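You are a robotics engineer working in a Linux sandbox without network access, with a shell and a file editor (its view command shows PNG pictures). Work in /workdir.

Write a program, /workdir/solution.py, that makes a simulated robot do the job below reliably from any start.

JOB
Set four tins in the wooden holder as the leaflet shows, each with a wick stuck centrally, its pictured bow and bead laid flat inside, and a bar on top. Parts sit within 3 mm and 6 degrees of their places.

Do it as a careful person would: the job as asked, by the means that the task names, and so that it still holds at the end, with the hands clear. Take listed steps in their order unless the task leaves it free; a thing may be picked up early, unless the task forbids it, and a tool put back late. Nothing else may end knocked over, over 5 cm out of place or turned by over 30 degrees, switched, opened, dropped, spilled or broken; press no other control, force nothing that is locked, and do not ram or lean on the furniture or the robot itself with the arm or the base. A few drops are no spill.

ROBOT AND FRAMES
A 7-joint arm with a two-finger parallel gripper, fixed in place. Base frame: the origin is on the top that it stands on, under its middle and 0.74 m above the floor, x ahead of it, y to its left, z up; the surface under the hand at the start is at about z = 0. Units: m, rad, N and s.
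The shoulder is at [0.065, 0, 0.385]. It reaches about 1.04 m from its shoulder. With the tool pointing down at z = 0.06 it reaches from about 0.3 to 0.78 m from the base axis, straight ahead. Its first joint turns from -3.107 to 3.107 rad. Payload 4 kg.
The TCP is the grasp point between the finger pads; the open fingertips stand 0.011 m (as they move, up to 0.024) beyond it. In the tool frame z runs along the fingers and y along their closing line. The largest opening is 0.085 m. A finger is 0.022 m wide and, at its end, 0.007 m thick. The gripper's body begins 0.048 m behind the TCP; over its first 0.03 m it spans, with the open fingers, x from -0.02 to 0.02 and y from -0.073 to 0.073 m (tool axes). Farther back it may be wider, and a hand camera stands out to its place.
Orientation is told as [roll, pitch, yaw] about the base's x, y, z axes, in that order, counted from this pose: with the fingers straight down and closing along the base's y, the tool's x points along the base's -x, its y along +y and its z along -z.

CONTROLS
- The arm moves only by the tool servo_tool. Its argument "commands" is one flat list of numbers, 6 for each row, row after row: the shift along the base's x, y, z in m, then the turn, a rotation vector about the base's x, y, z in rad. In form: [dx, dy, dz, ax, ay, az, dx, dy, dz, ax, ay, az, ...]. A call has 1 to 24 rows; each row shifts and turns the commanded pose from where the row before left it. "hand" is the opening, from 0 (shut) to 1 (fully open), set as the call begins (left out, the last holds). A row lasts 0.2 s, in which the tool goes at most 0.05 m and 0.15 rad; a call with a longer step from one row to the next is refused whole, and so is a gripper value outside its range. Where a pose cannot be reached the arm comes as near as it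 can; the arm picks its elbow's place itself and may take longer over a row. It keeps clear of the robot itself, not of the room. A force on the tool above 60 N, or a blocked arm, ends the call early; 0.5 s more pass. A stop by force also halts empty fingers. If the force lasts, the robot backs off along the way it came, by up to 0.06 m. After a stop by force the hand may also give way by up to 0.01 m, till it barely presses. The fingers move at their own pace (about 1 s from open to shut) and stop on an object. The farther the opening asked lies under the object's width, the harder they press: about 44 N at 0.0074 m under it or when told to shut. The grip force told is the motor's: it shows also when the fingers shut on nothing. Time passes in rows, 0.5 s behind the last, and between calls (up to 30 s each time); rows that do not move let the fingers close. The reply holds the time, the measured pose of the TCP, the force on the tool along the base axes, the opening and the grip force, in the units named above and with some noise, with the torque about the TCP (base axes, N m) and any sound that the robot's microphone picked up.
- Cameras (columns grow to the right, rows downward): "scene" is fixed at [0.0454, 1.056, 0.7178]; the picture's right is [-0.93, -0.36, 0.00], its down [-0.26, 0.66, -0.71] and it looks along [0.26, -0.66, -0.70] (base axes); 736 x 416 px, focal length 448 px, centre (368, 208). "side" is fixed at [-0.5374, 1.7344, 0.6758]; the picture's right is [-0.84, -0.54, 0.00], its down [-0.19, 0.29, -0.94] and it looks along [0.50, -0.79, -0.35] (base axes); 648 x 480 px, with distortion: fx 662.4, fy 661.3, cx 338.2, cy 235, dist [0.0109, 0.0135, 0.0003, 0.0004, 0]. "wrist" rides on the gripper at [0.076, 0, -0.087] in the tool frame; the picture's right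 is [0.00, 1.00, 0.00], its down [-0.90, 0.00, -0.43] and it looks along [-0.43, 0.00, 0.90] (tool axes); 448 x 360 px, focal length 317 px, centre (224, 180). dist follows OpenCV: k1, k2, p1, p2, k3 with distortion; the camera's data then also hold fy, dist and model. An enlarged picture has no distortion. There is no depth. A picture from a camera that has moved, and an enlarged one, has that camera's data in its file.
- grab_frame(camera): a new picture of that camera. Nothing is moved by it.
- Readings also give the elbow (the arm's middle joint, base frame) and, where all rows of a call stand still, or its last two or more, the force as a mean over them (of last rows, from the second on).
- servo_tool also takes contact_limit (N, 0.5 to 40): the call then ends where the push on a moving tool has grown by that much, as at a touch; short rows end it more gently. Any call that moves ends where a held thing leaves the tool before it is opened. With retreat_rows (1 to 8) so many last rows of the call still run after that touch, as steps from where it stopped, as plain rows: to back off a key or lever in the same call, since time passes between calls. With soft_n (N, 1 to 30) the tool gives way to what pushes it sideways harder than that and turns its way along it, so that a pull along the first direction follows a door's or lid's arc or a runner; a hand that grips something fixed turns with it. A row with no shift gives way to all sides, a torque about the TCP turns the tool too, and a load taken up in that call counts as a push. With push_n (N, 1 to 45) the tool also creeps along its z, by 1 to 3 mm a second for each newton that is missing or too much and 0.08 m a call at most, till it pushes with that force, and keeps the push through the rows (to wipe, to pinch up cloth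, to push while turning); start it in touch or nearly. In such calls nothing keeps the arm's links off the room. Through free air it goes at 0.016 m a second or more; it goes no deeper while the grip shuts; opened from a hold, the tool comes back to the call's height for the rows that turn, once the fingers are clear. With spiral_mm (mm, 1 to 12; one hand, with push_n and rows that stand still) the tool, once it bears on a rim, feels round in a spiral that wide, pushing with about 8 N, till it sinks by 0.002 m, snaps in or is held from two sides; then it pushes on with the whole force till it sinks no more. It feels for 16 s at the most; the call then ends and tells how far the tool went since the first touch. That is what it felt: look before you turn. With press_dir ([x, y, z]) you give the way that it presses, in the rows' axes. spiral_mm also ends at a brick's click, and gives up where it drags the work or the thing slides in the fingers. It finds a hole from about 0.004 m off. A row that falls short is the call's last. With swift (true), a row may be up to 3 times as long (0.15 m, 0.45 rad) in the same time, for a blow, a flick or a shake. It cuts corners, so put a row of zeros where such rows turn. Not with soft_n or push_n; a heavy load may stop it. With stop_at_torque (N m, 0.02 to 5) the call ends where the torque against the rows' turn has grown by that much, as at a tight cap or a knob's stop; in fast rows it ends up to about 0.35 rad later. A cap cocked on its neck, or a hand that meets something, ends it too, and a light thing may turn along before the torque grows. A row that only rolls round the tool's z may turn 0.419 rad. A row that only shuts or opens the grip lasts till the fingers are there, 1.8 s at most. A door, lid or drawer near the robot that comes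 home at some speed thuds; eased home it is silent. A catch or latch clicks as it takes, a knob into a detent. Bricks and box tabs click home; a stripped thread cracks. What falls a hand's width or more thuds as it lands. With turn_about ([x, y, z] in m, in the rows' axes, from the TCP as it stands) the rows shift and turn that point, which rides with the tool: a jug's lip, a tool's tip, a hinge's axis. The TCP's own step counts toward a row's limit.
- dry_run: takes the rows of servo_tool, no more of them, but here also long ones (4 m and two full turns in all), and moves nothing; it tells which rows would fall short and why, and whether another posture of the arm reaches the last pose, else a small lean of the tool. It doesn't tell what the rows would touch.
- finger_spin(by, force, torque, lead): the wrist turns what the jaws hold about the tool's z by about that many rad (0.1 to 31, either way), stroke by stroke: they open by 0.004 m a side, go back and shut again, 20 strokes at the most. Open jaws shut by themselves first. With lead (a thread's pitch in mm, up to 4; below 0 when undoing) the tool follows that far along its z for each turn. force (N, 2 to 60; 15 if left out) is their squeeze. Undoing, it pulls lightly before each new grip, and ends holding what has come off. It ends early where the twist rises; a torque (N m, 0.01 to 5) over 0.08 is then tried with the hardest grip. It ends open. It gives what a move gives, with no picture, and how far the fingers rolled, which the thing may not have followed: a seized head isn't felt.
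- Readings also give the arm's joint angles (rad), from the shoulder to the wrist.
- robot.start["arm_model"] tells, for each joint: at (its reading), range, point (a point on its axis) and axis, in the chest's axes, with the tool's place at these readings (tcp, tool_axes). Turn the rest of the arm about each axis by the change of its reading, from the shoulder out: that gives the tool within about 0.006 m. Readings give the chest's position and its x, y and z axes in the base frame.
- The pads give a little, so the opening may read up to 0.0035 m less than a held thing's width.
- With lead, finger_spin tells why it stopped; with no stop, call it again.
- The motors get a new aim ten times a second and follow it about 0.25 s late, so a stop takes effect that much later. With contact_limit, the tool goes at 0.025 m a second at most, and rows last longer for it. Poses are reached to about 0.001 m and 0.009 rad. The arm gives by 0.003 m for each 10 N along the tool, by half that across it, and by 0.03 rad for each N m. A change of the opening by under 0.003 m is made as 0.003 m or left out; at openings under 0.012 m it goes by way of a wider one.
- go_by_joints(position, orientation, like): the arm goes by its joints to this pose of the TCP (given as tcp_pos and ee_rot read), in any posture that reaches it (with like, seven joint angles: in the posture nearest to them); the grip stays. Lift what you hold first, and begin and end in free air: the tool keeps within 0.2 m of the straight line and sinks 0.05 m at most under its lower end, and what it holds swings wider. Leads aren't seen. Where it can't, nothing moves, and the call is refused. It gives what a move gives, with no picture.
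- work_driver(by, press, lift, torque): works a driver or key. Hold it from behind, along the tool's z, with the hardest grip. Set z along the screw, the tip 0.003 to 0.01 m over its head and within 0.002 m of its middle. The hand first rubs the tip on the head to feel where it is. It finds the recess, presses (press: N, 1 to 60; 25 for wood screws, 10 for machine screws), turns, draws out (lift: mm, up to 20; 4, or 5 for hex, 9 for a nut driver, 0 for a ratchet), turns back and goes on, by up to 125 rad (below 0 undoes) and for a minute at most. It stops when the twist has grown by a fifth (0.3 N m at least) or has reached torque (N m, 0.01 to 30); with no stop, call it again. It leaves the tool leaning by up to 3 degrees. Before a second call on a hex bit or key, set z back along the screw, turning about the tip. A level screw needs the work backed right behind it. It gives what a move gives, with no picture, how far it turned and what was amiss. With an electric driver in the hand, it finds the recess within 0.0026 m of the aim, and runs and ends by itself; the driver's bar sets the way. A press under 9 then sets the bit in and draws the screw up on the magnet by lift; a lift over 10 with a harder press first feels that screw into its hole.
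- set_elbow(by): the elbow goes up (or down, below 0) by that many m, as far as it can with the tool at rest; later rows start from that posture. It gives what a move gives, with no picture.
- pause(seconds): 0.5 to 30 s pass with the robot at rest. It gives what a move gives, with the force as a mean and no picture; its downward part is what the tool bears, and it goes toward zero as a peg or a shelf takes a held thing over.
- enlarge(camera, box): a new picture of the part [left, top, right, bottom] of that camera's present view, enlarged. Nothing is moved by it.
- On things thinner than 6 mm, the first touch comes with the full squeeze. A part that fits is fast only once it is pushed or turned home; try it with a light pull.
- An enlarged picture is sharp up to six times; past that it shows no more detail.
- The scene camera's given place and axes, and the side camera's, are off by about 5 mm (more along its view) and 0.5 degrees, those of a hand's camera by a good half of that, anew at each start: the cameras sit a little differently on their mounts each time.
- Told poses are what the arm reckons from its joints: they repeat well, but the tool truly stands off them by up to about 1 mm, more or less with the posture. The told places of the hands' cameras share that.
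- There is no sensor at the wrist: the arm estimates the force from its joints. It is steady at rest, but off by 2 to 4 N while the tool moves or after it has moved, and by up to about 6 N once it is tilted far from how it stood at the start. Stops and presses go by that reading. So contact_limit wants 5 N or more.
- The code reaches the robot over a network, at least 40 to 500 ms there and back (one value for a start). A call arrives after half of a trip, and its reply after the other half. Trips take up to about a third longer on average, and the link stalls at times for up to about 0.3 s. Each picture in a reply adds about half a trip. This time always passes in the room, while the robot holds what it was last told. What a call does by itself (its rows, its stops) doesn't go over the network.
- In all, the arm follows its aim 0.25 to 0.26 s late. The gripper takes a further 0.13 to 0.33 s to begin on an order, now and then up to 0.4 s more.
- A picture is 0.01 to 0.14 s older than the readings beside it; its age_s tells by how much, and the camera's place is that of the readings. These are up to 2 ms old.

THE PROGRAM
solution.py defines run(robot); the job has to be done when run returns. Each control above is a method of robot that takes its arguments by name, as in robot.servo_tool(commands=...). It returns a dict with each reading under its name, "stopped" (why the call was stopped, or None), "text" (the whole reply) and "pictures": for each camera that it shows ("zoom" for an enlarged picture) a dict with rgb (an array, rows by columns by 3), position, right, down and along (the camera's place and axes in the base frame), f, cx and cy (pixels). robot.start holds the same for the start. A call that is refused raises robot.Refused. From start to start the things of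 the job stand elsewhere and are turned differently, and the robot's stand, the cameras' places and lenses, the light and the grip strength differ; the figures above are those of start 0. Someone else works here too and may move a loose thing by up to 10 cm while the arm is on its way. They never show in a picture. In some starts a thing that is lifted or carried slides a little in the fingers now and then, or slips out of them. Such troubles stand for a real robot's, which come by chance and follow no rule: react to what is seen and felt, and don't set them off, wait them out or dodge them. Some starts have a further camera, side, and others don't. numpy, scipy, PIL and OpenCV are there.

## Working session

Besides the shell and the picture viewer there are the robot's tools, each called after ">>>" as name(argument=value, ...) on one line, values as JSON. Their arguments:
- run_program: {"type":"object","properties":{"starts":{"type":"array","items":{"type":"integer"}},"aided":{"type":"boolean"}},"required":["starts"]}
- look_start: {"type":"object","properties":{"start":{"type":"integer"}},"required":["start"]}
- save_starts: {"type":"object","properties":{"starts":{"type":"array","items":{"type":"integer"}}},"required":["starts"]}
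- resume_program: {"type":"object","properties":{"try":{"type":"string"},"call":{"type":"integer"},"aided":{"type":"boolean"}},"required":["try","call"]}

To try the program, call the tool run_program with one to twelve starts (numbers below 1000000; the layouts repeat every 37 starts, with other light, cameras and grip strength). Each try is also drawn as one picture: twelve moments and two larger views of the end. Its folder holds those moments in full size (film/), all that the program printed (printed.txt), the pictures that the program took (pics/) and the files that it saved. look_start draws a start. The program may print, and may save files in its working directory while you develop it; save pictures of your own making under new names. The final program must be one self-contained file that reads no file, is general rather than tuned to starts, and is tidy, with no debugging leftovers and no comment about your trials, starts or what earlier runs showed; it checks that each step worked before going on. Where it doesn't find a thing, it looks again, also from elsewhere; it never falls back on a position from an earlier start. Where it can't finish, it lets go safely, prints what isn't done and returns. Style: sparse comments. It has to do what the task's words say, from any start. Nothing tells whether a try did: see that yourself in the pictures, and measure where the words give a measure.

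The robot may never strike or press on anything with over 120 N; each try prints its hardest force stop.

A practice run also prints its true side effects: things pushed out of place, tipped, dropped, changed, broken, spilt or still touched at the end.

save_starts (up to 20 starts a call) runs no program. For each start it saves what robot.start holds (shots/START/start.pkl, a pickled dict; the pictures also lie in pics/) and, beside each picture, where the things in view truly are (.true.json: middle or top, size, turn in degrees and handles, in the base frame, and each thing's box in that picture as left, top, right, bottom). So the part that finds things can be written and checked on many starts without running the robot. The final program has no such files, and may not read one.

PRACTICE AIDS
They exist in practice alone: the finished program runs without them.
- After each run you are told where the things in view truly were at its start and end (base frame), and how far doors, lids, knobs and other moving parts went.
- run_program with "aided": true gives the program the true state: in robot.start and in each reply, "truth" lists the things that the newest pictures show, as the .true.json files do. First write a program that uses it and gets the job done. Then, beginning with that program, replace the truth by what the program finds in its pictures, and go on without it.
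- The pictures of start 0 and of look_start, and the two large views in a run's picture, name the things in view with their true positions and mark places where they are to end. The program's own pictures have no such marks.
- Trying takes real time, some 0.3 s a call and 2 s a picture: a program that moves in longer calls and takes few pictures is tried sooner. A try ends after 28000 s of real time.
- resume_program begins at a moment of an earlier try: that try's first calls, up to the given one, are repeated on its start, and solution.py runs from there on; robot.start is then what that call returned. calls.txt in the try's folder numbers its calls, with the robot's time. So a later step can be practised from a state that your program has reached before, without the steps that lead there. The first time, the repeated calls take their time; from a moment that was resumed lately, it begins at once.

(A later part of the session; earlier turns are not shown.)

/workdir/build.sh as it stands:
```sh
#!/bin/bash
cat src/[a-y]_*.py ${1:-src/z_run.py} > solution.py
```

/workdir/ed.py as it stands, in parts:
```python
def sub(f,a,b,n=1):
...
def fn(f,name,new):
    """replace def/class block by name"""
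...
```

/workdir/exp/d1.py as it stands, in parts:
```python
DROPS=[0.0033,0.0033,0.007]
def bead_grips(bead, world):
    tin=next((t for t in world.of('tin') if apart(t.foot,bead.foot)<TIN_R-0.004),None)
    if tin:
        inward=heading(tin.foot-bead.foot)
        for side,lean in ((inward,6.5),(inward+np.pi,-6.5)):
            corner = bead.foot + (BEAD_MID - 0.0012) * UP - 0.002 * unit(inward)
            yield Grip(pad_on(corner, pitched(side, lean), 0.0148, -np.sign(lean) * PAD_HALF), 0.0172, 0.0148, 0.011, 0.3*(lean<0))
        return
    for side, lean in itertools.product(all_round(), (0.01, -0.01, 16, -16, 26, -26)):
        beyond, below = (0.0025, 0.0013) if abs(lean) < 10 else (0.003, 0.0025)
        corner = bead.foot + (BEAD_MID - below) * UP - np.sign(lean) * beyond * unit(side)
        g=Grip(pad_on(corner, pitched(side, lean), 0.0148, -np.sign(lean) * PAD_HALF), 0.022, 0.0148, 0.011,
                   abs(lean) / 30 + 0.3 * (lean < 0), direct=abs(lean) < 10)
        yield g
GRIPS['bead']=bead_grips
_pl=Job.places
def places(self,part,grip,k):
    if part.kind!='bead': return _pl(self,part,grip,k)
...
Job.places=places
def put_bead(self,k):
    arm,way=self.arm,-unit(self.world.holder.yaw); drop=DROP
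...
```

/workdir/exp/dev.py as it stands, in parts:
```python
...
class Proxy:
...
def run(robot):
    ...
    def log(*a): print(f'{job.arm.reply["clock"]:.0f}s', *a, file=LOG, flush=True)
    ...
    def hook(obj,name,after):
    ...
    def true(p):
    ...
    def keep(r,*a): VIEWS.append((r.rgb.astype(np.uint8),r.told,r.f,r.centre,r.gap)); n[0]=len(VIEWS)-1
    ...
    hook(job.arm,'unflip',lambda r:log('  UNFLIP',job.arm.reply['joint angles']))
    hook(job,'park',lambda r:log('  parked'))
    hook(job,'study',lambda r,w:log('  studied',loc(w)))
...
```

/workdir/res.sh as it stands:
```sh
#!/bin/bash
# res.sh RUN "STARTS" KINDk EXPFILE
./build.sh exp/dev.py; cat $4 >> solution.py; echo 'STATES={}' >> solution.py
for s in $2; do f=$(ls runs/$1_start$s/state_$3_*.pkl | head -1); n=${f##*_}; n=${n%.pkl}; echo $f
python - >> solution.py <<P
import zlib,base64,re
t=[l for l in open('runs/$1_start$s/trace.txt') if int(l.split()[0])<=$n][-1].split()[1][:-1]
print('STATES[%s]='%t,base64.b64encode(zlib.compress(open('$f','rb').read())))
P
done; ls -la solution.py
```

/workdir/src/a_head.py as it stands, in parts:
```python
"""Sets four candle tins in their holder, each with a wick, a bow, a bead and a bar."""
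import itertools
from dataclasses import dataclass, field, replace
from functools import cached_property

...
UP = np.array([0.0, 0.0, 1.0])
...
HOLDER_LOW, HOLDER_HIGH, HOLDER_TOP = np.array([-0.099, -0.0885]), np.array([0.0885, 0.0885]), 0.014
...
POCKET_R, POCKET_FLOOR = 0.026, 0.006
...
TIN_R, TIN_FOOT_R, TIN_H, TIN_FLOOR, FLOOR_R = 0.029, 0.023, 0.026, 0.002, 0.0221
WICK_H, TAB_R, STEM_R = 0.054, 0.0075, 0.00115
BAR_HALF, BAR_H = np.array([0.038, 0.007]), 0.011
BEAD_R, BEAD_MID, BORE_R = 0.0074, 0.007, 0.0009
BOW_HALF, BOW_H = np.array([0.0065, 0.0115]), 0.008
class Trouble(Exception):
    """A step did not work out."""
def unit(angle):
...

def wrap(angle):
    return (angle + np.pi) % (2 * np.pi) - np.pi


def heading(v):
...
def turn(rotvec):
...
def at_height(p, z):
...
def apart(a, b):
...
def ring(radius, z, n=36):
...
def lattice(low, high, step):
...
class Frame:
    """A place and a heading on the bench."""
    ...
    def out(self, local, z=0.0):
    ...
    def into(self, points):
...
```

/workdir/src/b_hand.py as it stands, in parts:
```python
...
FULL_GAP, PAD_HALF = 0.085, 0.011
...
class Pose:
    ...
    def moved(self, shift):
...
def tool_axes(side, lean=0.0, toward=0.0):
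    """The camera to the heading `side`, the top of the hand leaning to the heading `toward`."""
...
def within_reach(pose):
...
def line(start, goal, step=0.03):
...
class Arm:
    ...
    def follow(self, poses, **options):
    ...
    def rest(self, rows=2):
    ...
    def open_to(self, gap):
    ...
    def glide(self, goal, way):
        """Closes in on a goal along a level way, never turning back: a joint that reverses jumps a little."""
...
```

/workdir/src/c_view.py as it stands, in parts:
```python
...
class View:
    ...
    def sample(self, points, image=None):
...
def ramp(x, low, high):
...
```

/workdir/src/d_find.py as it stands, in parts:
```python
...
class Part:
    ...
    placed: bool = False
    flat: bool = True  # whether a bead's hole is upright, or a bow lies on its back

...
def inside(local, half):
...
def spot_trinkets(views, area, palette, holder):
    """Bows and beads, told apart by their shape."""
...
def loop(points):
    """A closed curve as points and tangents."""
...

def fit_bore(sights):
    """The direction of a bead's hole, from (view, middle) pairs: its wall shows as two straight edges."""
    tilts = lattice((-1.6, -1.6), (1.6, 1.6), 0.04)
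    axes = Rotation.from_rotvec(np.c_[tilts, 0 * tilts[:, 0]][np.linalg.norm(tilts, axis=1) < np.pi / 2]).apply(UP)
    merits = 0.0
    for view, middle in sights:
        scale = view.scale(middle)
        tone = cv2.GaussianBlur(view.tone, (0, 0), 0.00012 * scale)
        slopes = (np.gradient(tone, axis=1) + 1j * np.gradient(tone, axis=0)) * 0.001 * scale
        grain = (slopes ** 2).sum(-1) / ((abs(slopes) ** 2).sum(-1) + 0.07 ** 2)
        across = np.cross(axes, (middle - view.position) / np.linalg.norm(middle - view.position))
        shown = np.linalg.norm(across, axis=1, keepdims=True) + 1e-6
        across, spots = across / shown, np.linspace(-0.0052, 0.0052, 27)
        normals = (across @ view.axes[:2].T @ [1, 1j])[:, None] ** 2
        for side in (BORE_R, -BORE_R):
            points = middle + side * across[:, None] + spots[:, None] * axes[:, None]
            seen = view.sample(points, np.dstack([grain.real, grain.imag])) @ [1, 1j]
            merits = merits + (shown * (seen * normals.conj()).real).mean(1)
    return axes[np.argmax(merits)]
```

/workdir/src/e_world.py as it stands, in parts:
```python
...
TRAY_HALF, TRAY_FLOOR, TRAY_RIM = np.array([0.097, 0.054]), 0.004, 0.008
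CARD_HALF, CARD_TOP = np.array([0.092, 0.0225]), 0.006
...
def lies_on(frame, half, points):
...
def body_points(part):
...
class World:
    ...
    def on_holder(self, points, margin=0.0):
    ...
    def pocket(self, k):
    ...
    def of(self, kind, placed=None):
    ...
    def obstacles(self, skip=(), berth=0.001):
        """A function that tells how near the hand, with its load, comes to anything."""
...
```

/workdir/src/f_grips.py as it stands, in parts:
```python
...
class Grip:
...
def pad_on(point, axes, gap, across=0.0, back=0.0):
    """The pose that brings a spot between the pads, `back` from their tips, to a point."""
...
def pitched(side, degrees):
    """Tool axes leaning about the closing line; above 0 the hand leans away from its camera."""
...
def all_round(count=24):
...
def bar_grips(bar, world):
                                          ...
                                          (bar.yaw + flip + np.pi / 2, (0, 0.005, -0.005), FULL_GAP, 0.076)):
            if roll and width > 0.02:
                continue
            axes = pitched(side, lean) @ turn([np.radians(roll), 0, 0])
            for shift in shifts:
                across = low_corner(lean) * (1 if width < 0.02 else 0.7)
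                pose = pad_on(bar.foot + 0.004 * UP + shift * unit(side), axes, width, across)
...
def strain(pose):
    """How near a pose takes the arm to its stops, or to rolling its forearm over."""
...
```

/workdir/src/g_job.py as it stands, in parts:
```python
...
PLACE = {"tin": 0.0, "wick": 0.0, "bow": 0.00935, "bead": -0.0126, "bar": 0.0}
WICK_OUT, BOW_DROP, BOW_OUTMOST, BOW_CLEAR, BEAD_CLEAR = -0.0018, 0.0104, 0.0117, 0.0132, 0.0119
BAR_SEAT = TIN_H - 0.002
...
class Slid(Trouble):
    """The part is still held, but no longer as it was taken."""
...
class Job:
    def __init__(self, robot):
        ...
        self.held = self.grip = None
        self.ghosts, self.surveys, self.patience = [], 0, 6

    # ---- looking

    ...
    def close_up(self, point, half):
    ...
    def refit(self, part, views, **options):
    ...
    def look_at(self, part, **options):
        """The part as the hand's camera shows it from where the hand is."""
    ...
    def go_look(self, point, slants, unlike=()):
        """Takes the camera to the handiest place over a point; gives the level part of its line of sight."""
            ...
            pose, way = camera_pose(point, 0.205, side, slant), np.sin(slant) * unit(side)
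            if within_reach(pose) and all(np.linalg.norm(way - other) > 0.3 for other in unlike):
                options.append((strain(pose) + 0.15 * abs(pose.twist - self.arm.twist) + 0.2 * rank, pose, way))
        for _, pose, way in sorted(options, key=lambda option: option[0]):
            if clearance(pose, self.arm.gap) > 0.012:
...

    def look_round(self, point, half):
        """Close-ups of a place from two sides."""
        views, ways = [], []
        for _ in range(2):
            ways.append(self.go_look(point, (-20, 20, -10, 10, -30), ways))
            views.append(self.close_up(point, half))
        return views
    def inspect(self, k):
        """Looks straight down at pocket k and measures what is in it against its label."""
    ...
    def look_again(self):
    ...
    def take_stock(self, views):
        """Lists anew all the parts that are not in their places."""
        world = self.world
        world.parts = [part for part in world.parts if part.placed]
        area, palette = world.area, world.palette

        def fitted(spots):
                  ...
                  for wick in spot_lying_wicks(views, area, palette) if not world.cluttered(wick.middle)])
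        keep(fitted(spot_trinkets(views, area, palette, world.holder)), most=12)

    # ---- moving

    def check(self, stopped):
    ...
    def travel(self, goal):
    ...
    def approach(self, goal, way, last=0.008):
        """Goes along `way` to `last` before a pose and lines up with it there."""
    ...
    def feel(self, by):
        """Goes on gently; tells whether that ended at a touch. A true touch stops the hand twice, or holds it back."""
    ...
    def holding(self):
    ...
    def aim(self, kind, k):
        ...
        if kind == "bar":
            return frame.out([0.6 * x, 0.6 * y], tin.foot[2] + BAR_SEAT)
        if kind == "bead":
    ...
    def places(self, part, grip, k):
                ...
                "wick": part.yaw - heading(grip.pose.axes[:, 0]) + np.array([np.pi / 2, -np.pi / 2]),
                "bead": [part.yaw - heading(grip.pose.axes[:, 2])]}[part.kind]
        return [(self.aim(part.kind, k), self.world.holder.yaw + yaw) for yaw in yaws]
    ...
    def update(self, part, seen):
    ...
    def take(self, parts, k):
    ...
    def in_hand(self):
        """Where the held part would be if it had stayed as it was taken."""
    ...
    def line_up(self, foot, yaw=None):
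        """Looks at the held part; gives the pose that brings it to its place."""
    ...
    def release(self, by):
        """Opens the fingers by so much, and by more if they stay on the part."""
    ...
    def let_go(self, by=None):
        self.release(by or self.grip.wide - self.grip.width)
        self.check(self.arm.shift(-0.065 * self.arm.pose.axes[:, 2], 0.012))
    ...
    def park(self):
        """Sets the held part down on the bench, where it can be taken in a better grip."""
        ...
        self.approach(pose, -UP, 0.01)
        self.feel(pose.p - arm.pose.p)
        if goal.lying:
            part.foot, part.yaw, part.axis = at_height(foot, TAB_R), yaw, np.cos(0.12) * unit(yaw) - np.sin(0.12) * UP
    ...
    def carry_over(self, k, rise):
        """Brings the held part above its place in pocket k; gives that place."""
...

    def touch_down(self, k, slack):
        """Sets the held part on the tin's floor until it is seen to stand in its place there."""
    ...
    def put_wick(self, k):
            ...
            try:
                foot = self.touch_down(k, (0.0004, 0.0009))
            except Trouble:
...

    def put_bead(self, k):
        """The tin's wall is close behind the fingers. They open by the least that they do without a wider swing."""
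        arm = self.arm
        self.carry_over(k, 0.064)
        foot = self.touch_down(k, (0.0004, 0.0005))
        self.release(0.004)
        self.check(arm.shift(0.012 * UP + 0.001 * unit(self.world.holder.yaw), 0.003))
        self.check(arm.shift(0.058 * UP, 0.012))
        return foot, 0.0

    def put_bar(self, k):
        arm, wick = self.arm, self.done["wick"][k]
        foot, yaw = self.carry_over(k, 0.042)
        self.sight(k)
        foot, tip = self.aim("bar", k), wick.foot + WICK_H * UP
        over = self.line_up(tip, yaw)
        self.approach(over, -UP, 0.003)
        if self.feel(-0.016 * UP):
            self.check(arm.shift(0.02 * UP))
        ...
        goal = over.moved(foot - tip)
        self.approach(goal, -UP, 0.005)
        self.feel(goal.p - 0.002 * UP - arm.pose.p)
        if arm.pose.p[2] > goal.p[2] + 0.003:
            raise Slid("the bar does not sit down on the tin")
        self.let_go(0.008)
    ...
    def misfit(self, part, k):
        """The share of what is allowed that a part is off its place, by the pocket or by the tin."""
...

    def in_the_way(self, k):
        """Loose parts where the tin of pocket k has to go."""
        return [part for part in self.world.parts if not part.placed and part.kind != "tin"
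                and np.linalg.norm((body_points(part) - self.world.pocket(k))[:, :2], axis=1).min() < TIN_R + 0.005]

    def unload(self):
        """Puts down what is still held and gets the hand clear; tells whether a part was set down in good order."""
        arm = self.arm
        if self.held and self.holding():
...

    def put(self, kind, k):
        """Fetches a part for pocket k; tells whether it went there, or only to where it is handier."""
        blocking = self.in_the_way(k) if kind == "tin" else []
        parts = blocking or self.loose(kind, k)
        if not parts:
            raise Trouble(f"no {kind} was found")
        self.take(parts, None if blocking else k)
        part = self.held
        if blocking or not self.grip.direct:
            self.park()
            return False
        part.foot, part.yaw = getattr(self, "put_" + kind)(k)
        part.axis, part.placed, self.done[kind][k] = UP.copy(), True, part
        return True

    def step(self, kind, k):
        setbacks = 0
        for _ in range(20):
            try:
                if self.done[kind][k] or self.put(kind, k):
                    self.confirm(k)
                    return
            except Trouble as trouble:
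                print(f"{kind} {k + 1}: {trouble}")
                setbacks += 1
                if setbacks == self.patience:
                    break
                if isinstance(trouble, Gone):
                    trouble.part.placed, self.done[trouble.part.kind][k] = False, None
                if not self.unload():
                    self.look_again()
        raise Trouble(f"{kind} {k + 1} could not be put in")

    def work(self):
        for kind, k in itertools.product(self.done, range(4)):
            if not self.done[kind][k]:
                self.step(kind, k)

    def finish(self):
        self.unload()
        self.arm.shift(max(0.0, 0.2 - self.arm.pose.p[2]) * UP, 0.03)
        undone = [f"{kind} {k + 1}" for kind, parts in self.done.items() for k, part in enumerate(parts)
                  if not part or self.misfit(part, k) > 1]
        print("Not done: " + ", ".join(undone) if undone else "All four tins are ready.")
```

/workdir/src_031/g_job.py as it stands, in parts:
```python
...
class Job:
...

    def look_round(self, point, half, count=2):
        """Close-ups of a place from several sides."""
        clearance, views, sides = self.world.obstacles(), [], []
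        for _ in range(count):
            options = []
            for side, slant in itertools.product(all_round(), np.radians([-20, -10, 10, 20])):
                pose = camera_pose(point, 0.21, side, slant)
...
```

```bash
cd /workdir && cp -r src src_bak_065 && python - <<'E'
from ed import *
fn('d_find','fit_bore','''
def fit_bore(sights):
    """The direction of a bead's hole, from (view, middle) pairs; straight down if it stands on its head.

    The hole's wall shows through the glass as two straight edges, less so from the underside, whose mouth is sharp.
    """
    tilts = lattice((-1.6, -1.6, 0), (1.6, 1.6, 0), 0.04)
    spins = Rotation.from_rotvec(tilts[np.linalg.norm(tilts, axis=1) < np.pi / 2]).as_matrix()
    axes, wall, mouth = spins[:, None, :, 2], 0.0, 0.0
    rim, round_rim = (curve @ spins.transpose(0, 2, 1) for curve in loop(ring(BORE_R + 0.0001, BEAD_MID - 0.0002, 20)))
    for view, middle in sights:
        scale, sight = view.scale(middle), normal(middle - view.position)
        tone = cv2.GaussianBlur(view.tone, (0, 0), 0.00012 * scale)
        slopes = (np.gradient(tone, axis=1) + 1j * np.gradient(tone, axis=0)) * 0.001 * scale
        grain = (slopes ** 2).sum(-1) / ((abs(slopes) ** 2).sum(-1) + 0.05 ** 2)

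        def edginess(points, tangents):
            along = tangents @ view.axes[:2].T @ [1, 1j]
            seen = view.sample(middle + points, np.dstack([grain.real, grain.imag])) @ [1, 1j]
            return -(seen * (along ** 2 / (abs(along) + 1e-9)).conj()).real.mean(1)

        for side in (BORE_R, -BORE_R):
            wall = wall + edginess(side * normal(np.cross(axes, sight)) + np.linspace(-0.0052, 0.0052, 27)[:, None] * axes, axes)
        mouth = mouth + edginess(rim, normal(round_rim)) * (axes[:, 0] @ sight < -0.5)
    k = np.argmax(wall + mouth + 0.2 * (axes[:, 0, 2] > 0.998))
    return -UP if axes[k, 0, 2] > 0.98 and wall[k] < 0.3 * mouth[k] else axes[k, 0]
''')
sub('a_head','''def wrap(angle):''','''def normal(v):
    return v / (np.linalg.norm(v, axis=-1, keepdims=True) + 1e-12)


def wrap(angle):''')
sub('d_find',"flat: bool = True  # whether a bead's hole is upright, or a bow lies on its back","flat: bool = True  # whether a bead's hole is known to be upright")
fn('f_grips','bead_grips','''
def bead_grips(bead, world):
    """The pads take the bead with a corner. In a tin they straddle the wick, and a slight lean keeps them above the bow."""
    tin = world.tin_at(bead.foot)
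    if tin:
        for aside, flip in itertools.product((0, 0.15, -0.15, 0.3, -0.3), (0, 1)):
            inward = heading(tin.foot - bead.foot) + aside
            corner = bead.foot + (BEAD_MID - 0.0015) * UP - 0.002 * unit(inward)
            pose = pad_on(corner, pitched(inward + flip * np.pi, 6.5 - 13 * flip), 0.0148, (2 * flip - 1) * PAD_HALF)
            yield Grip(pose, 0.0172, 0.0148, 0.011, 2 * abs(aside) + 0.3 * flip)
        return
    for side, (lean, edge) in itertools.product(all_round(), ((0, -1), (0, 1), (16, -1), (-16, 1), (26, -1), (-26, 1))):
        beyond, below = (0.003, 0.0025) if lean else (0.0025, 0.0015)
        corner = bead.foot + (BEAD_MID - below) * UP + edge * beyond * unit(side)
        yield Grip(pad_on(corner, pitched(side, lean), 0.0148, edge * PAD_HALF), 0.022, 0.0148, 0.011,
                   abs(lean) / 30 + 0.3 * (edge > 0), direct=not lean)
''')
sub('f_grips','''            if roll and width > 0.02:
                continue
            axes = pitched(side, lean) @ turn([np.radians(roll), 0, 0])
            for shift in shifts:
''','''            if roll and width > 0.02 or world.tin_at(bar.foot) and (lean or roll):
                continue
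            axes = pitched(side, lean) @ turn([np.radians(roll), 0, 0])
            for shift in shifts:
''')
fn('e_world','floor','''
    def tin_at(self, point):
        return next((tin for tin in self.of("tin") if apart(tin.foot, point) < TIN_R - 0.004), None)

    def floor(self, point):
        """The height of what a small thing at this place rests on."""
        if self.tin_at(point):
            return self.tin_at(point).foot[2] + TIN_FLOOR
        if self.on_holder(point):
            return POCKET_FLOOR if min(apart(self.pocket(k), point) for k in range(4)) < POCKET_R else HOLDER_TOP
        if lies_on(self.tray, TRAY_HALF, point):
            return TRAY_FLOOR
        return CARD_TOP if lies_on(self.card, CARD_HALF, point) else 0.0
''')
sub('g_job','"bead": [part.yaw - heading(grip.pose.axes[:, 2])]}','"bead": [part.yaw - heading(grip.pose.p - part.foot)]}')
sub('g_job','0.0132, 0.0119','0.0132, 0.0117')
fn('g_job','put_bead','''
    def put_bead(self, k):
        """The fingers stay just above the bow. With the tin's wall close behind them, they open by the least they can."""
        arm, way = self.arm, -unit(self.world.holder.yaw)
        self.carry_over(k, 0.064)
        self.sight(k)
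        foot = self.aim("bead", k)
        goal = self.line_up(foot + 0.0034 * UP)
        self.check(arm.shift(at_height(goal.p - 0.0016 * way - arm.pose.p, 0.0)))
        self.approach(goal.moved(-0.0016 * way), -UP, 0.0)
        self.check(arm.glide(goal, way))
        if not self.holding():
            raise Trouble("the bead slipped out")
        self.release(0.004)
        self.check(arm.shift(0.012 * UP - 0.001 * way, 0.003))
        self.check(arm.shift(0.058 * UP, 0.012))
        return foot, 0.0
''')
sub('g_job','''        self.approach(goal, -UP, 0.005)
        self.feel(goal.p - 0.002 * UP - arm.pose.p)
        if arm.pose.p[2] > goal.p[2] + 0.003:
            raise Slid("the bar does not sit''','''        self.check(arm.follow(line(arm.pose, goal.moved(0.005 * UP), 0.005)))
        self.feel((goal.p[2] - 0.0015 - arm.pose.p[2]) * UP)
        if arm.pose.p[2] > goal.p[2] + 0.003:
            raise Slid("the bar does not sit''')
sub('g_job','frame.out([0.6 * x, 0.6 * y]','frame.out([0.7 * x, 0.7 * y]')
# wick only: touch_down
fn('g_job','touch_down','''
    def touch_down(self, k):
        """Sets the held wick on the tin's floor until it is seen to stand in its place there."""
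        arm, way = self.arm, -unit(self.world.holder.yaw)
        self.sight(k)
        goal = self.line_up(self.aim("wick", k))
        self.check(arm.shift(at_height(goal.p - 0.0016 * way - arm.pose.p, 0.0)))
        for attempt in range(5):
            self.approach(goal.moved(-0.0016 * way), -UP, 0.002 if attempt else 0.003)
            self.check(arm.glide(goal, way))
            if not self.feel(-0.009 * UP) or abs(arm.pose.p[2] - goal.p[2]) > 0.005:
                raise Slid("the wick does not meet the tin's floor where it should")
            self.sight(k)
            aim = self.aim("wick", k)
            seen = self.look_at(replace(self.in_hand(), foot=at_height(self.in_hand().foot, aim[2])))
            if seen.score < 0.36:
                raise Slid("the wick has slid in the fingers")
            if inside(Frame(aim, self.world.holder.yaw).into(seen.foot), np.array([0.0004, 0.0009]) * (1 + attempt / 3)):
                break
            goal = arm.pose.moved(at_height(aim - seen.foot, 0.0))
        return at_height(seen.foot, aim[2])
''')
sub('g_job','self.touch_down(k, (0.0004, 0.0009))','self.touch_down(k)')
sub('g_job','''        self.feel(pose.p - arm.pose.p)
        if goal.lying:''','''        self.feel(pose.p - (0.003 if part.kind == "bead" else 0) * UP - arm.pose.p)
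        part.flat = part.kind != "bead"
        if goal.lying:''')
sub('g_job','self.release(by or self.grip.wide - self.grip.width)','self.release(by or max(self.grip.wide - self.grip.width, 0.005))')
sub('g_job','''    def look_round(self, point, half):
        """Close-ups of a place from two sides."""
        views, ways = [], []
        for _ in range(2):
            ways.append(self.go_look(point, (-20, 20, -10, 10, -30), ways))
''','''    def look_round(self, point, half, count=2):
        """Close-ups of a place from several sides."""
        views, ways = [], []
        for _ in range(count):
            ways.append(self.go_look(point, (-25, 25, -15, 15, 0), ways))
''')
sub('g_job','''            if within_reach(pose) and all(np.linalg.norm(way - other) > 0.3 for other in unlike):
                options.append((strain(pose) + 0.15 * abs(pose.twist - self.arm.twist) + 0.2 * rank, pose, way))
''','''            if within_reach(pose):
                likeness = sum(3 * ramp(np.linalg.norm(way - other), 0.55, 0.1) for other in unlike)
                options.append((strain(pose) + 0.15 * abs(pose.twist - self.arm.twist) + 0.2 * rank + likeness, pose, way))
''')
sub('g_job','''        world = self.world
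        world.parts = [part for part in world.parts if part.placed]
''','''        world, untouched = self.world, [bead for bead in self.world.of("bead") if bead.flat]
        world.parts = [part for part in world.parts if part.placed]
''')
sub('g_job','''        keep(fitted(spot_trinkets(views, area, palette, world.holder)), most=12)
''','''        keep(fitted(spot_trinkets(views, area, palette, world.holder)), most=12)
        for bead in world.of("bead", placed=False) if self.surveys > 1 else ():
            bead.flat = any(apart(bead.foot, other.foot) < 0.002 for other in untouched)
''')
fn('g_job','confirm','''
    def roll(self, bead, by):
        """Rolls a bead along under the shut fingertips; tells whether there was room for that."""
        arm, top, clearance = self.arm, bead.foot + BEAD_H * UP, self.world.obstacles([bead])
        starts = [pad_on(top - by / 2, tool_axes(heading(by) + flip), 0.0) for flip in (0, np.pi)]
        starts = [pose for pose in starts if all(within_reach(p) and clearance(p, 0.0) > 0.003 for p in (pose, pose.moved(2 * by)))]
        if not starts or self.world.floor(bead.foot + by + 0.008 * normal(by)) != bead.foot[2]:
            return False
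        start = min(starts, key=lambda pose: strain(pose) + 0.05 * abs(pose.twist - arm.twist))
        arm.open_to(0.0)
        self.travel(start.moved(0.02 * UP))
        self.approach(start, -UP, 0.004)
        self.feel(-0.008 * UP)
        self.check(arm.shift(-0.0006 * UP))
        self.check(arm.shift(2 * by, 0.002))
        self.check(arm.shift(0.003 * UP, 0.001))
        self.check(arm.shift(0.03 * UP))
        bead.foot = bead.foot + by
        return True

    def stand_up(self, bead):
        """Rolls a bead until its hole is upright; tells whether there was room for that."""
        top = UP
        for _ in range(10):
            self.arm.open_to(FULL_GAP)
            views = self.look_round(bead.middle, 0.02, 3)
            self.update(bead, self.refit(bead, views))
            bore = fit_bore([(view, self.refit(bead, [view]).middle) for view in views])
            if bore[2] > 0.98:
                bead.flat = True
                return True
            top = -bore if bore[2] >= 0 and bore @ top < 0 else bore
            way, angle = -unit(heading(top)), min(np.arccos(top[2]), np.pi / 2)
            if not self.roll(bead, way * angle * (BEAD_R - 0.0002)):
                return False
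            top = turn(angle * np.cross(UP, way)) @ top
        raise Trouble("a bead does not come upright")

    def withdraw(self, k, *kinds):
        """Counts these parts of pocket k as loose again."""
        for kind in kinds:
            if self.done[kind][k]:
                self.done[kind][k].placed, self.done[kind][k] = False, None

    def confirm(self, k):
        """Measures what is in pocket k. A bow is drawn into its place; a bead or a bar that is amiss is done anew."""
        self.inspect(k)
        bow, bead, bar = (self.done[kind][k] for kind in ("bow", "bead", "bar"))
        if bead and (self.misfit(bead, k) > 0.97 or self.misfit(bow, k) > 1.0):
            self.withdraw(k, "bead", "bar")
        elif bar and self.misfit(bar, k) > 0.9:
            self.withdraw(k, "bar")
        for attempt in range(8):
            if not bow or bead or self.bow_lies_well(k, attempt < 3):
                break
            self.drag(k)
            self.inspect(k)
''')
sub('a_head','BEAD_R, BEAD_MID, BORE_R = 0.0074, 0.007, 0.0009','BEAD_R, BEAD_MID, BEAD_H, BORE_R = 0.0074, 0.007, 0.014, 0.0009')
fn('g_job','in_the_way','''
    def in_the_way(self, k):
        """The uppermost loose part in pocket k, or in or on its tin."""
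        margin = -0.004 if self.done["tin"][k] else 0.005
        parts = [part for part in self.world.parts if not part.placed and part.kind != "tin"
                 and np.linalg.norm((body_points(part) - self.world.pocket(k))[:, :2], axis=1).min() < TIN_R + margin]
        return sorted(parts, key=lambda part: -part.foot[2])[:1]
''')
fn('g_job','put','''
    def put(self, kind, k):
        """Fetches a part for pocket k; tells whether it went there, or only to where it is handier."""
        blocking = self.in_the_way(k)
        parts = blocking or self.loose(kind, k)
        if not parts:
            raise Trouble(f"no {kind} was found")
        ready = not blocking and (parts[0].flat or self.stand_up(parts[0]))
        self.take(parts[:1] if kind == "bead" else parts, k if ready else None)
        part = self.held
        if not ready or not self.grip.direct:
            self.park()
            if blocking and self.done["tin"][k] and not self.in_the_way(k):
                self.confirm(k)
            return False
        part.foot, part.yaw = getattr(self, "put_" + kind)(k)
        part.axis, part.placed, self.done[kind][k] = UP.copy(), True, part
        return True
''')
fn('g_job','step','''
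    def step(self, kind, k):
        """Puts a part in its place, unless it is there, and checks its pocket."""
        try:
            if self.done[kind][k] or self.put(kind, k):
                self.unchecked.add(k)
                self.confirm(k)
                self.unchecked.discard(k)
        except Trouble as trouble:
            print(f"{kind} {k + 1}: {trouble}")
            self.setbacks[kind, k] += 1
            if self.setbacks[kind, k] >= self.patience:
                raise Trouble(f"{kind} {k + 1} could not be put in") from trouble
            if isinstance(trouble, Gone):
                self.withdraw(k, *list(self.done)[list(self.done).index(trouble.part.kind):])
            if not self.unload():
                self.look_again()
''')
fn('g_job','work','''
    def work(self):
        """Goes by the leaflet's order, and looks into each tin once more at the end."""
        tries, reviewed = Counter(), False
        while True:
            tasks = [(kind, k) for k in sorted(self.unchecked) for kind in list(self.done)[::-1] if self.done[kind][k]]
            tasks += [(kind, k) for kind, k in itertools.product(self.done, range(4)) if not self.done[kind][k]]
            if not tasks and reviewed:
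                return
            if not tasks:
                self.unchecked, reviewed = set(range(4)), True
                continue
            tries[tasks[0]] += 1
            if tries[tasks[0]] > 20:
                raise Trouble(f"{tasks[0][0]} {tasks[0][1] + 1} does not come right")
            self.step(*tasks[0])
''')
sub('g_job','''        self.ghosts, self.surveys, self.patience = [], 0, 6
''','''        self.ghosts, self.surveys, self.patience = [], 0, 6
        self.unchecked, self.setbacks = set(), Counter()
''')
sub('a_head','import itertools\n','import itertools\nfrom collections import Counter\n')
E
python - <<'E'
import re
s=open('/workdir/exp/dev.py').read()
s=s.replace("    hook(job,'park',","    hook(job,'roll',lambda r,b,by:log('  W roll',r,by*1000,true(b)[-9:]))\n    hook(job,'stand_up',lambda r,b:log('  W stood',r,true(b)[-9:]))\n    hook(job,'withdraw',lambda r,k,*a:log('  W withdraw',k,a))\n    hook(job,'park',")
open('/workdir/exp/dev.py','w').write(s)
E
cat > exp/r2.py <<'E'
def experiment(job,log):
    rng=np.random.default_rng(2)
    for k in range(4):
        job.take(job.loose('bead',k),None); b=job.held; job.park()
        for n in range(1+k%2): job.roll(b,unit(rng.uniform(0,6.28))*rng.uniform(0.003,0.011))
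        if k>=2: b.flat=True
    job.work()
E
./res.sh 043 "2 3 8" bead0 exp/r2.py
```

```text
runs/043_start2/state_bead0_578.pkl
runs/043_start3/state_bead0_582.pkl
runs/043_start8/state_bead0_565.pkl
-rw-r--r-- 1 agent agent 1614259 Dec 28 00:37 solution.py
```

>>> resume_program(try="043_start8", call=565, aided=true)

```text
start 8: the program ran to its end; ended at 3364 s after 1608 calls; force stops 0; side effects: none; picture: runs/066_start8/film.png
truly, at the start (base frame, m): unwicked tin middle [0.254, 0.603, 0.013], turned -131.0 degrees; tabbed wick middle [0.392, 0.157, 0.027], turned -174.0 degrees; puffy black bow middle [0.301, 0.297, 0.008], turned -80.0 degrees; large yellow bead middle [0.259, 0.251, 0.011], turned -90.0 degrees; wick bar middle [0.348, 0.697, 0.006], turned 59.0 degrees; unwicked tin middle [0.11, 0.715, 0.013], turned -75.0 degrees; tabbed wick middle [0.392, 0.201, 0.027], turned -155.0 degrees; puffy red bow middle [0.217, 0.297, 0.008], turned -105.0 degrees; large green bead middle [0.343, 0.251, 0.011], turned -90.0 degrees; wick bar middle [0.444, 0.787, 0.006], turned -129.0 degrees; unwicked tin middle [0.119, 0.549, 0.013], turned 149.0 degrees; tabbed wick middle [0.161, 0.442, 0.027], turned 16.0 degrees; puffy blue bow middle [0.343, 0.297, 0.008], turned -90.0 degrees; large pink bead middle [0.217, 0.251, 0.011], turned -90.0 degrees; wick bar middle [0.358, 0.611, 0.006], turned -147.0 degrees; unwicked tin middle [0.263, 0.75, 0.013], turned 60.0 degrees
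truly, at the end (base frame, m): unwicked tin middle [0.239, 0.493, 0.019], turned -135.0 degrees; tabbed wick middle [0.237, 0.493, 0.035], turned -119.0 degrees; puffy black bow middle [0.343, 0.493, 0.013], turned -90.0 degrees; large yellow bead middle [0.329, 0.507, 0.016], turned -161.0 degrees; wick bar middle [0.348, 0.697, 0.006], turned 59.0 degrees; unwicked tin middle [0.332, 0.493, 0.019], turned -105.0 degrees; tabbed wick middle [0.329, 0.407, 0.035], turned -104.0 degrees; puffy red bow middle [0.343, 0.407, 0.013], turned -90.0 degrees; large green bead middle [0.317, 0.407, 0.016], turned -46.0 degrees; wick bar middle [0.444, 0.787, 0.006], turned -129.0 degrees; unwicked tin middle [0.331, 0.407, 0.019], turned 113.0 degrees; tabbed wick middle [0.33, 0.493, 0.035], turned 21.0 degrees; puffy blue bow middle [0.251, 0.493, 0.013], turned -90.0 degrees; large pink bead middle [0.225, 0.493, 0.016], turned -145.0 degrees; wick bar middle [0.331, 0.492, 0.035], turned -90.0 degrees; unwicked tin middle [0.239, 0.407, 0.019], turned 44.0 degrees
bead 2: a bead is not where it was
bead 3: a bead is not where it was
bar 1: the arm was stopped: stopped in row 7: the held thing left the tool; the commanded pose is now the measured one
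bar 2: the bead is not in its place
bead 2: no bead was found
bead 2: no bead was found
Stopping: bead 2 could not be put in
Not done: wick 1, bead 2, bar 2, bar 3, bar 4
real 1317
```

```bash
cd /workdir && ./last
```

```text
runs/066_start8
968s W roll True [-0.39 5.37 0. ] 
1011s W roll True [ 1.46 -3.44 0. ] 
1027s W roll True [-7.15 -5.18 0. ] 
1076s W roll True [1.31 3.18 0. ] 
1121s W roll True [-1.28 8.16 0. ] 
1121s W roll False [-3.89 -1.59 0. ] 
1159s W roll True [ 1.15 -4.61 -0. ] 6 tilt 38
1180s W stood True 31 tilt 0
1226s I #14 0 | tin [-0.18 -0.07] m0.06 | wick [-2.54 -0.28] m0.85 | bow [10.28 -0.11] 0.8 m0.57 t5 | bead [-15.58 0.87] m1.03
1226s W withdraw 0 ('bead', 'bar')
1266s I #17 0 | tin [-0.39 -0.76] m0.29 | wick [-2.45 -1. ] m0.88 | bow [ 9.78 -2.14] -3.1 m0.85 t6
1291s I #19 0 | tin [0.21 0.86] m0.29 | wick [-2. 0.78] m0.74 | bow [10.64 -0.36] -0.4 m0.69 t5
1311s I #21 0 | tin [0.35 0.86] m0.31 | wick [-1.92 0.73] m0.76 | bow [11.49 0.17] -0.7 m0.84
1350s W roll True [-5.76 -2.3 -0. ] 8 tilt 38
1366s W stood True 29 tilt 0
1412s I #32 0 | tin [-0.01 0.44] m0.15 | wick [-2.3 0.34] m0.78 | bow [11.1 -0.54] -0.8 m0.80 | bead [-14.2 1.87] minf t38
1412s W withdraw 0 ('bead', 'bar')
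1453s I #35 0 | tin [-0.66 0.45] m0.27 | wick [-2.76 0.28] m0.93 | bow [10.49 -0.53] -0.9 m0.81
1491s W roll True [ 4.61 -0.58 -0. ] 6 tilt 38
1508s W stood True 32 tilt 0
1554s I #46 0 | tin [-0.77 0.26] m0.27 | wick [-3.12 0.19] m1.04 | bow [10.37 -0.68] -0.9 m0.80 | bead [-14.39 0.37] m0.61
1588s W roll True [ 0.29 3.74 -0. ] 4 tilt 34
1624s W roll True [-9.79 -2.88 -0. ] 8 tilt 71
1654s W roll True [-3.74 -0.29 -0. ] tilt 148
1686s W roll True [11.31 0. -0. ] tilt 180
1715s W roll True [ 5.47 2.3 -0. ] 1 tilt 71
!! bead 2: a bead is not where it was
1870s W roll True [ 2.02 -3.46 -0. ] 5 tilt 33
1886s W stood True 99 tilt 0
1932s I #75 1 | tin [0.34 0.32] m0.16 | wick [-1.56 -0.23] m0.66 | bow [11.45 0.52] 0.4 m0.84 t5 | bead [-13.45 0.26] m0.40
1967s W roll True [ 0.58 3.74 -0. ] tilt 148
!! bead 3: a bead is not where it was
2133s W roll True [-3.74 3.17 -0. ] 7 tilt 33
2152s W stood True 03 tilt 0
2194s I #92 2 | tin [-0.59 -0.19] m0.21 | wick [-2.69 0.02] m0.90 | bow [10.42 -0.16] 0.2 m0.70 | bead [-14.6 -0.15] m0.67
2215s W roll False [ 1.73 3.74 -0. ] 
2215s W stood False 
2278s W roll True [-2.3 4.03 -0. ] 
2314s W roll True [11.31 0. -0. ] 
2356s W roll True [ 8.64 0.86 -0. ] 
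2377s W stood True 
2426s I #113 3 | tin [-0.25 0.01] m0.08 | wick [-2.14 -0.37] m0.72 | bow [11.19 -0.6 ] 1.2 m0.85 | bead [-14.07 0.14] m0.49
2469s I #119 0 | tin [-0.61 0.36] m0.24 | wick [-2.96 0.28] m0.99 | bow [10.69 -0.54] -0.9 m0.84 | bead [-14.24 0.45] m0.57 | bar [-2.64 1.16] -0.0 m0.96
2469s W withdraw 0 ('bar',)
2503s I #122 0 | tin [-0.63 0.38] m0.25 | wick [-2.73 0.23] m0.91 | bow [10.57 -0.55] -1.0 m0.82 | bead [-14.16 0.44] m0.54
2542s I #128 0 | tin [-0.57 0.53] m0.26 | wick [-2.67 0.38] m0.90 | bow [10.72 -0.39] -1.0 m0.84 | bead [-16.53 -0.51] minf t22 | bar [-2.01 -1.18] 0.6 m0.78
2542s W withdraw 0 ('bead', 'bar')
2613s I #132 0 | tin [-0.7 -0.57] m0.30 | wick [-2.72 -0.77] m0.94 | bow [10.38 -1.39] -0.6 m0.77
2653s W roll True [ 1.15 4.03 -0. ] 2 tilt 38
2673s W stood True 44 tilt 0
2714s I #143 0 | tin [-0.59 -0.61] m0.28 | wick [-2.82 -0.73] m0.97 | bow [10.43 -1.42] -0.7 m0.76 | bead [-14.78 -0.32] m0.73
2757s I #149 0 | tin [-0.58 -0.48] m0.25 | wick [-2.81 -0.6 ] m0.96 | bow [10.59 -1.28] -0.7 m0.79 | bead [-14.93 -4.35] m1.65 t32 | bar [-2.13 -0.05] -0.1 m0.71
2757s W withdraw 0 ('bead', 'bar')
2827s I #153 0 | tin [-0.97 -0.23] m0.33 | wick [-2.99 -0.43] m1.01 | bow [10.19 -0.87] -4.3 m0.77
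2854s I #155 0 | tin [-0.73 -0.23] m0.26 | wick [-2.88 -0.14] m0.96 | bow [10.34 -0.34] 0.2 m0.72
2889s W roll True [-3.17 3.46 -0. ] 7 tilt 38
2905s W stood True 23 tilt 0
2950s I #166 0 | tin [-0.73 -0.4 ] m0.28 | wick [-3.06 -0.4 ] m1.03 | bow [10.31 -0.53] 0.1 m0.71 | bead [-14.96 -0.14] m0.79
!! bar 1: the arm was stopped: stopped in row 7: the held thing left the tool; the commanded pose is now the measured one
3112s I #173 0 | tin [-0.76 -0.48] m0.30 | wick [-3.09 -0.48] m1.04 | bow [10.42 -0.55] 0.1 m0.75 | bead [-15.01 -0.25] m0.81 | bar [-2.01 0.34] 0.1 m0.68
!! bar 2: the bead is not in its place
3151s W withdraw 1 ('bead', 'bar')
3255s I #181 1 | tin [0.22 0.11] m0.08 | wick [-1.66 -0.21] m0.64 | bow [11.33 0.33] 0.3 m0.80 t5
!! bead 2: no bead was found
!! bead 2: no bead was found
!! Stopping: bead 2 could not be put in
!! Not done: wick 1, bead 2, bar 2, bar 3, bar 4
!! real 1317
```

```bash
cd /workdir && cat > exp/b1.py <<'E'
def experiment(job,log):
    arm=job.arm; k=0; h=job.holder
    def tell(tag):
        job.robot.grab_frame(camera='wrist'); T=job.robot.truth; T=T.get('things',[]) if isinstance(T,dict) else T
        f=Frame(job.world.pocket(k),h.yaw); out=[]
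        for t in T:
            if apart(t['centre'],f.origin)<0.03: out.append(f"{t['name'].split()[-1]} {np.append(f.into(np.array(t['centre'])),t['centre'][2]).round(4)*1000} t{t['tilt']} y{t['yaw']:.0f}")
        log('  W',tag,np.append(f.into(arm.pose.p),arm.pose.p[2]).round(4)*1000,'F',arm.force.round(),*[o for o in out if not o.startswith(('bow','wick'))])
    def put_bar(self,k):
        wick=self.done['wick'][k]
        foot, yaw = self.carry_over(k, 0.042); self.sight(k)
        foot, tip = self.aim("bar", k), wick.foot + WICK_H * UP
        over = self.line_up(tip, yaw)
        self.approach(over, -UP, 0.003); self.feel(-0.016 * UP)
        goal = over.moved(foot - tip)
        self.check(arm.follow(line(arm.pose, goal.moved(0.005 * UP), 0.005))); tell('+5')
        self.feel((goal.p[2] +0.001 - arm.pose.p[2]) * UP); tell('+1')
        self.feel((goal.p[2] - 0.0015 - arm.pose.p[2]) * UP); tell('down')
        self.release(0.008); tell('open')
        arm.shift(0.065*UP,0.012); tell('up')
        return foot,yaw
    Job.put_bar=put_bar
    job.step('bead',0)
    for n in range(5):
        while not job.done['bead'][0]: job.step('bead',0)
        while not job.put('bar',0): pass
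        job.inspect(0); job.withdraw(0,'bar')
        if not job.done['bead'][0].flat: break
E
./res.sh 043 "8" bead0 exp/b1.py
```

```text
runs/043_start8/state_bead0_565.pkl
-rw-r--r-- 1 agent agent 611416 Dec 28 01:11 solution.py
```

>>> resume_program(try="043_start8", call=565, aided=true)

```text
start 8: the program crashed; ended at 1123 s after 143 calls; force stops 0; side effects: none; picture: runs/067_start8/film.png
truly, at the start (base frame, m): unwicked tin middle [0.254, 0.603, 0.013], turned -131.0 degrees; tabbed wick middle [0.392, 0.157, 0.027], turned -174.0 degrees; puffy black bow middle [0.301, 0.297, 0.008], turned -80.0 degrees; large yellow bead middle [0.259, 0.251, 0.011], turned -90.0 degrees; wick bar middle [0.348, 0.697, 0.006], turned 59.0 degrees; unwicked tin middle [0.11, 0.715, 0.013], turned -75.0 degrees; tabbed wick middle [0.392, 0.201, 0.027], turned -155.0 degrees; puffy red bow middle [0.217, 0.297, 0.008], turned -105.0 degrees; large green bead middle [0.343, 0.251, 0.011], turned -90.0 degrees; wick bar middle [0.444, 0.787, 0.006], turned -129.0 degrees; unwicked tin middle [0.119, 0.549, 0.013], turned 149.0 degrees; tabbed wick middle [0.161, 0.442, 0.027], turned 16.0 degrees; puffy blue bow middle [0.343, 0.297, 0.008], turned -90.0 degrees; large pink bead middle [0.217, 0.251, 0.011], turned -90.0 degrees; wick bar middle [0.358, 0.611, 0.006], turned -147.0 degrees; unwicked tin middle [0.263, 0.75, 0.013], turned 60.0 degrees
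truly, at the end (base frame, m): unwicked tin middle [0.24, 0.492, 0.019], turned -131.0 degrees; tabbed wick middle [0.238, 0.492, 0.035], turned -114.0 degrees; puffy black bow middle [0.343, 0.493, 0.013], turned -90.0 degrees; large yellow bead middle [0.259, 0.251, 0.011], turned -90.0 degrees; wick bar middle [0.348, 0.697, 0.006], turned 59.0 degrees; unwicked tin middle [0.332, 0.494, 0.019], turned -105.0 degrees; tabbed wick middle [0.329, 0.407, 0.035], turned -104.0 degrees; puffy red bow middle [0.343, 0.407, 0.013], turned -90.0 degrees; large green bead middle [0.343, 0.251, 0.011], turned -90.0 degrees; wick bar middle [0.444, 0.787, 0.006], turned -129.0 degrees; unwicked tin middle [0.331, 0.407, 0.019], turned 113.0 degrees; tabbed wick middle [0.33, 0.493, 0.035], turned 21.0 degrees; puffy blue bow middle [0.251, 0.493, 0.013], turned -90.0 degrees; large pink bead middle [0.126, 0.389, 0.007], turned -96.0 degrees; wick bar middle [0.358, 0.611, 0.006], turned -147.0 degrees; unwicked tin middle [0.24, 0.406, 0.019], turned 45.0 degrees
Not done: bead 1, bead 2, bead 3, bead 4, bar 1, bar 2, bar 3, bar 4
real 111
Traceback (most recent call last):
  File "solution.py", line 2236, in run
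    experiment(job,log)
    ~~~~~~~~~~^^^^^^^^^
  File "solution.py", line 2271, in experiment
    if not job.done['bead'][0].flat: break
           ^^^^^^^^^^^^^^^^^^^^^^^^
AttributeError: 'NoneType' object has no attribute 'flat'
```

```bash
cd /workdir && ./last
```

```text
runs/067_start8
959s I #4 0 | tin [-0.11 -0.04] m0.04 | wick [-2.42 -0.38] m0.82 | bow [10.35 -0.06] 0.7 m0.57 t5 | bead [-14.57 -0.31] m0.67
991s W +5 [-2.7 0.4 63.6] F [ 1. -2. 2.] tin [-0. 0.6 19. ] y-130 bead [-15. 0.6 16. ] y-145
993s W +1 [-2.7 0.8 60. ] F [-1. -2. 0.] tin [-0. 0.6 19. ] y-130 bead [-15. 0.6 16. ] y-145
994s W down [-2.7 1.6 57.8] F [-1. -2. 4.] tin [-0. 0.6 19. ] y-130 bead [-12. -3.4 16. ] t34 y-156
997s W open [-2.8 0.7 57.1] F [ 2. -1. -3.] tin [-1. 0.6 19. ] y-130 bead [-13. -5.4 15. ] t38 y-156
1000s W up [ -2.6 1.4 122.6] F [-1. -2. -3.] tin [-1. 0.6 19. ] y-130 bead [-13. -5.4 15. ] t38 y-156
1005s I #10 0 | tin [-0.28 -0.2 ] m0.11 | wick [-2.58 -0.53] m0.88 | bow [10.31 -0.2 ] 0.6 m0.60 t5 | bead [-12.4 -5.7] m1.90 t38 | bar [-2.46 0.65] -0.3 m0.85
1005s W withdraw 0 ('bar',)
1039s I #13 0 | tin [-0.23 -0.15] m0.09 | wick [-2.28 -0.49] m0.78 | bow [10.22 -0.14] 0.4 m0.57 t5 | bead [-12.29 -5.68] m1.90 t38
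1039s W withdraw 0 ('bead', 'bar')
1076s I #16 0 | tin [-0.13 -0.69] m0.23 | wick [-2.19 -1.05] m0.81 | bow [10.98 -0.3 ] m0.74
1105s W +5 [-0.9 0.1 63.8] F [-0. 0. 0.] tin [-0. -0.4 19. ] y-131
1106s W +1 [-1.2 0. 60.1] F [-0. -2. 1.] tin [-0. -0.4 19. ] y-131
1108s W down [-1.1 0.3 57.9] F [-0. -3. 0.] tin [-0. -0.4 19. ] y-131
1111s W open [-1. 0. 57.3] F [-0. -0. 0.] tin [-0. -0.4 19. ] y-131
1113s W up [ -1.4 0.4 122.4] F [-3. -3. -1.] tin [-0. -0.4 19. ] y-131
1118s I #22 0 | tin [ 0. -0.62] m0.21 | wick [-2.06 -0.98] m0.76 | bow [11.24 -0.26] -0.1 m0.77 | bar [-0.64 0.26] -0.1 m0.36
1118s W withdraw 0 ('bar',)
!! Not done: bead 1, bead 2, bead 3, bead 4, bar 1, bar 2, bar 3, bar 4
!! real 111
```

```bash
cd /workdir && awk '$2+0>=984 && $2+0<=996' runs/067_start8/trace.txt | tr -s ' ' | sed 's/ q \[[^]]*\]//' | cut -c1-150; grep -nE "^ *(6[12][0-9]) " runs/067_start8/calls.txt | sed -n 1,20p | cut -c1-100; ls runs/067_start8 | head -30
```

```text
41 986s servo 12 [-175.5 96.4 30. 0. 0. 347.3] -> [238. 492.7 101.5] [ 0. 3. -1576.] F [-1. -4. -0.] 0.014 
44 988s servo 2 [-1.3 0.4 -7.3 -0. -0. -4.3] -> [236.9 492.8 93.9] [ 0. 3. -1576.] F [-1. -3. 1.] 0.014 
45 990s servo 6 [ 0. 0. -16. 0. 0. 0.] -> [236.7 492.8 77.6] [ 0. 3. -1576.] F [ 0. -2. 0.] 0.014 
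46 991s servo 4 [ 0.7 0.4 -13.4 -0. -0. -4.3] -> [237.3 492.8 64.1] [ 0. 3. -1576.] F [ 1. -2. 2.] 0.014 
48 993s servo 2 [ 0. 0. -3.9 0. 0. 0. ] -> [237.3 493.2 60.5] [ 0. 3. -1576.] F [-1. -2. 0.] 0.014 
50 994s servo 1 [ 0. 0. -2.8 0. 0. 0. ] -> [237.3 494. 58.3] [ 0. 3. -1576.] F [-1. -2. 4.] 0.014 
52 996s servo 1 [0. 0. 0. 0. 0. 0.] -> [237.2 493.1 57.6] [ 0. 3. -1576.] F [ 2. -1. -2.] 0.0216 
610:610 989.6 s servo_tool
611:611 991.2 s servo_tool
612:612 991.5 s grab_frame
613:613 992.8 s servo_tool
614:614 993.1 s grab_frame
615:615 994.2 s servo_tool
616:616 994.5 s grab_frame
617:617 996.4 s servo_tool
618:618 997.4 s servo_tool
619:619 997.6 s grab_frame
620:620 999.8 s servo_tool
621:621 1000.1 s grab_frame
622:622 1002.2 s servo_tool
623:623 1005.1 s servo_tool
624:624 1005.4 s enlarge
625:625 1005.9 s enlarge
626:626 1006.3 s enlarge
627:627 1007.0 s dry_run
628:628 1009.0 s servo_tool
629:629 1011.9 s servo_tool
calls.txt
film
film.png
log.txt
pics
printed.txt
solution.py
state_bead0_1.pkl
trace.txt
views.pkl
```

```bash
cd /workdir && cat > exp/tell.py <<'E'
def teller(job,log,k,skip=('bow',)):
    arm=job.arm; h=job.holder
    def tell(tag):
        job.close_up(job.world.pocket(k)+0.015*UP,0.045); T=job.robot.truth; T=T.get('things',[]) if isinstance(T,dict) else T
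        f=Frame(job.world.pocket(k),h.yaw); out=[]
        for t in T:
            if apart(t['centre'],f.origin)<0.03: out.append(f"{t['name'].split()[-1]} {np.append(f.into(np.array(t['centre'])),t['centre'][2]).round(4)*1000} t{t['tilt']} y{t['yaw']:.0f}")
        log('  W',tag,np.append(f.into(arm.pose.p),arm.pose.p[2]).round(4)*1000,'F',arm.force.round(),*[o for o in out if not o.startswith(skip)])
    return tell
E
cat exp/tell.py > exp/b2.py; cat >> exp/b2.py <<'E'
def experiment(job,log):
    arm=job.arm; tell=teller(job,log,0); tell('start'); log(' W',job.robot.truth[0] if isinstance(job.robot.truth,list) else list(job.robot.truth))
    arm.shift(-0.003*UP); arm.rest(2); tell('a')
    for n in range(9): arm.shift(-0.0005*UP); arm.rest(2); tell(n)
    arm.open_to(0.022); tell('open'); arm.shift(0.06*UP)
E
./res.sh 043 "8" bead0 exp/b2.py
```

```text
runs/043_start8/state_bead0_565.pkl
-rw-r--r-- 1 agent agent 610853 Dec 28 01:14 solution.py
```

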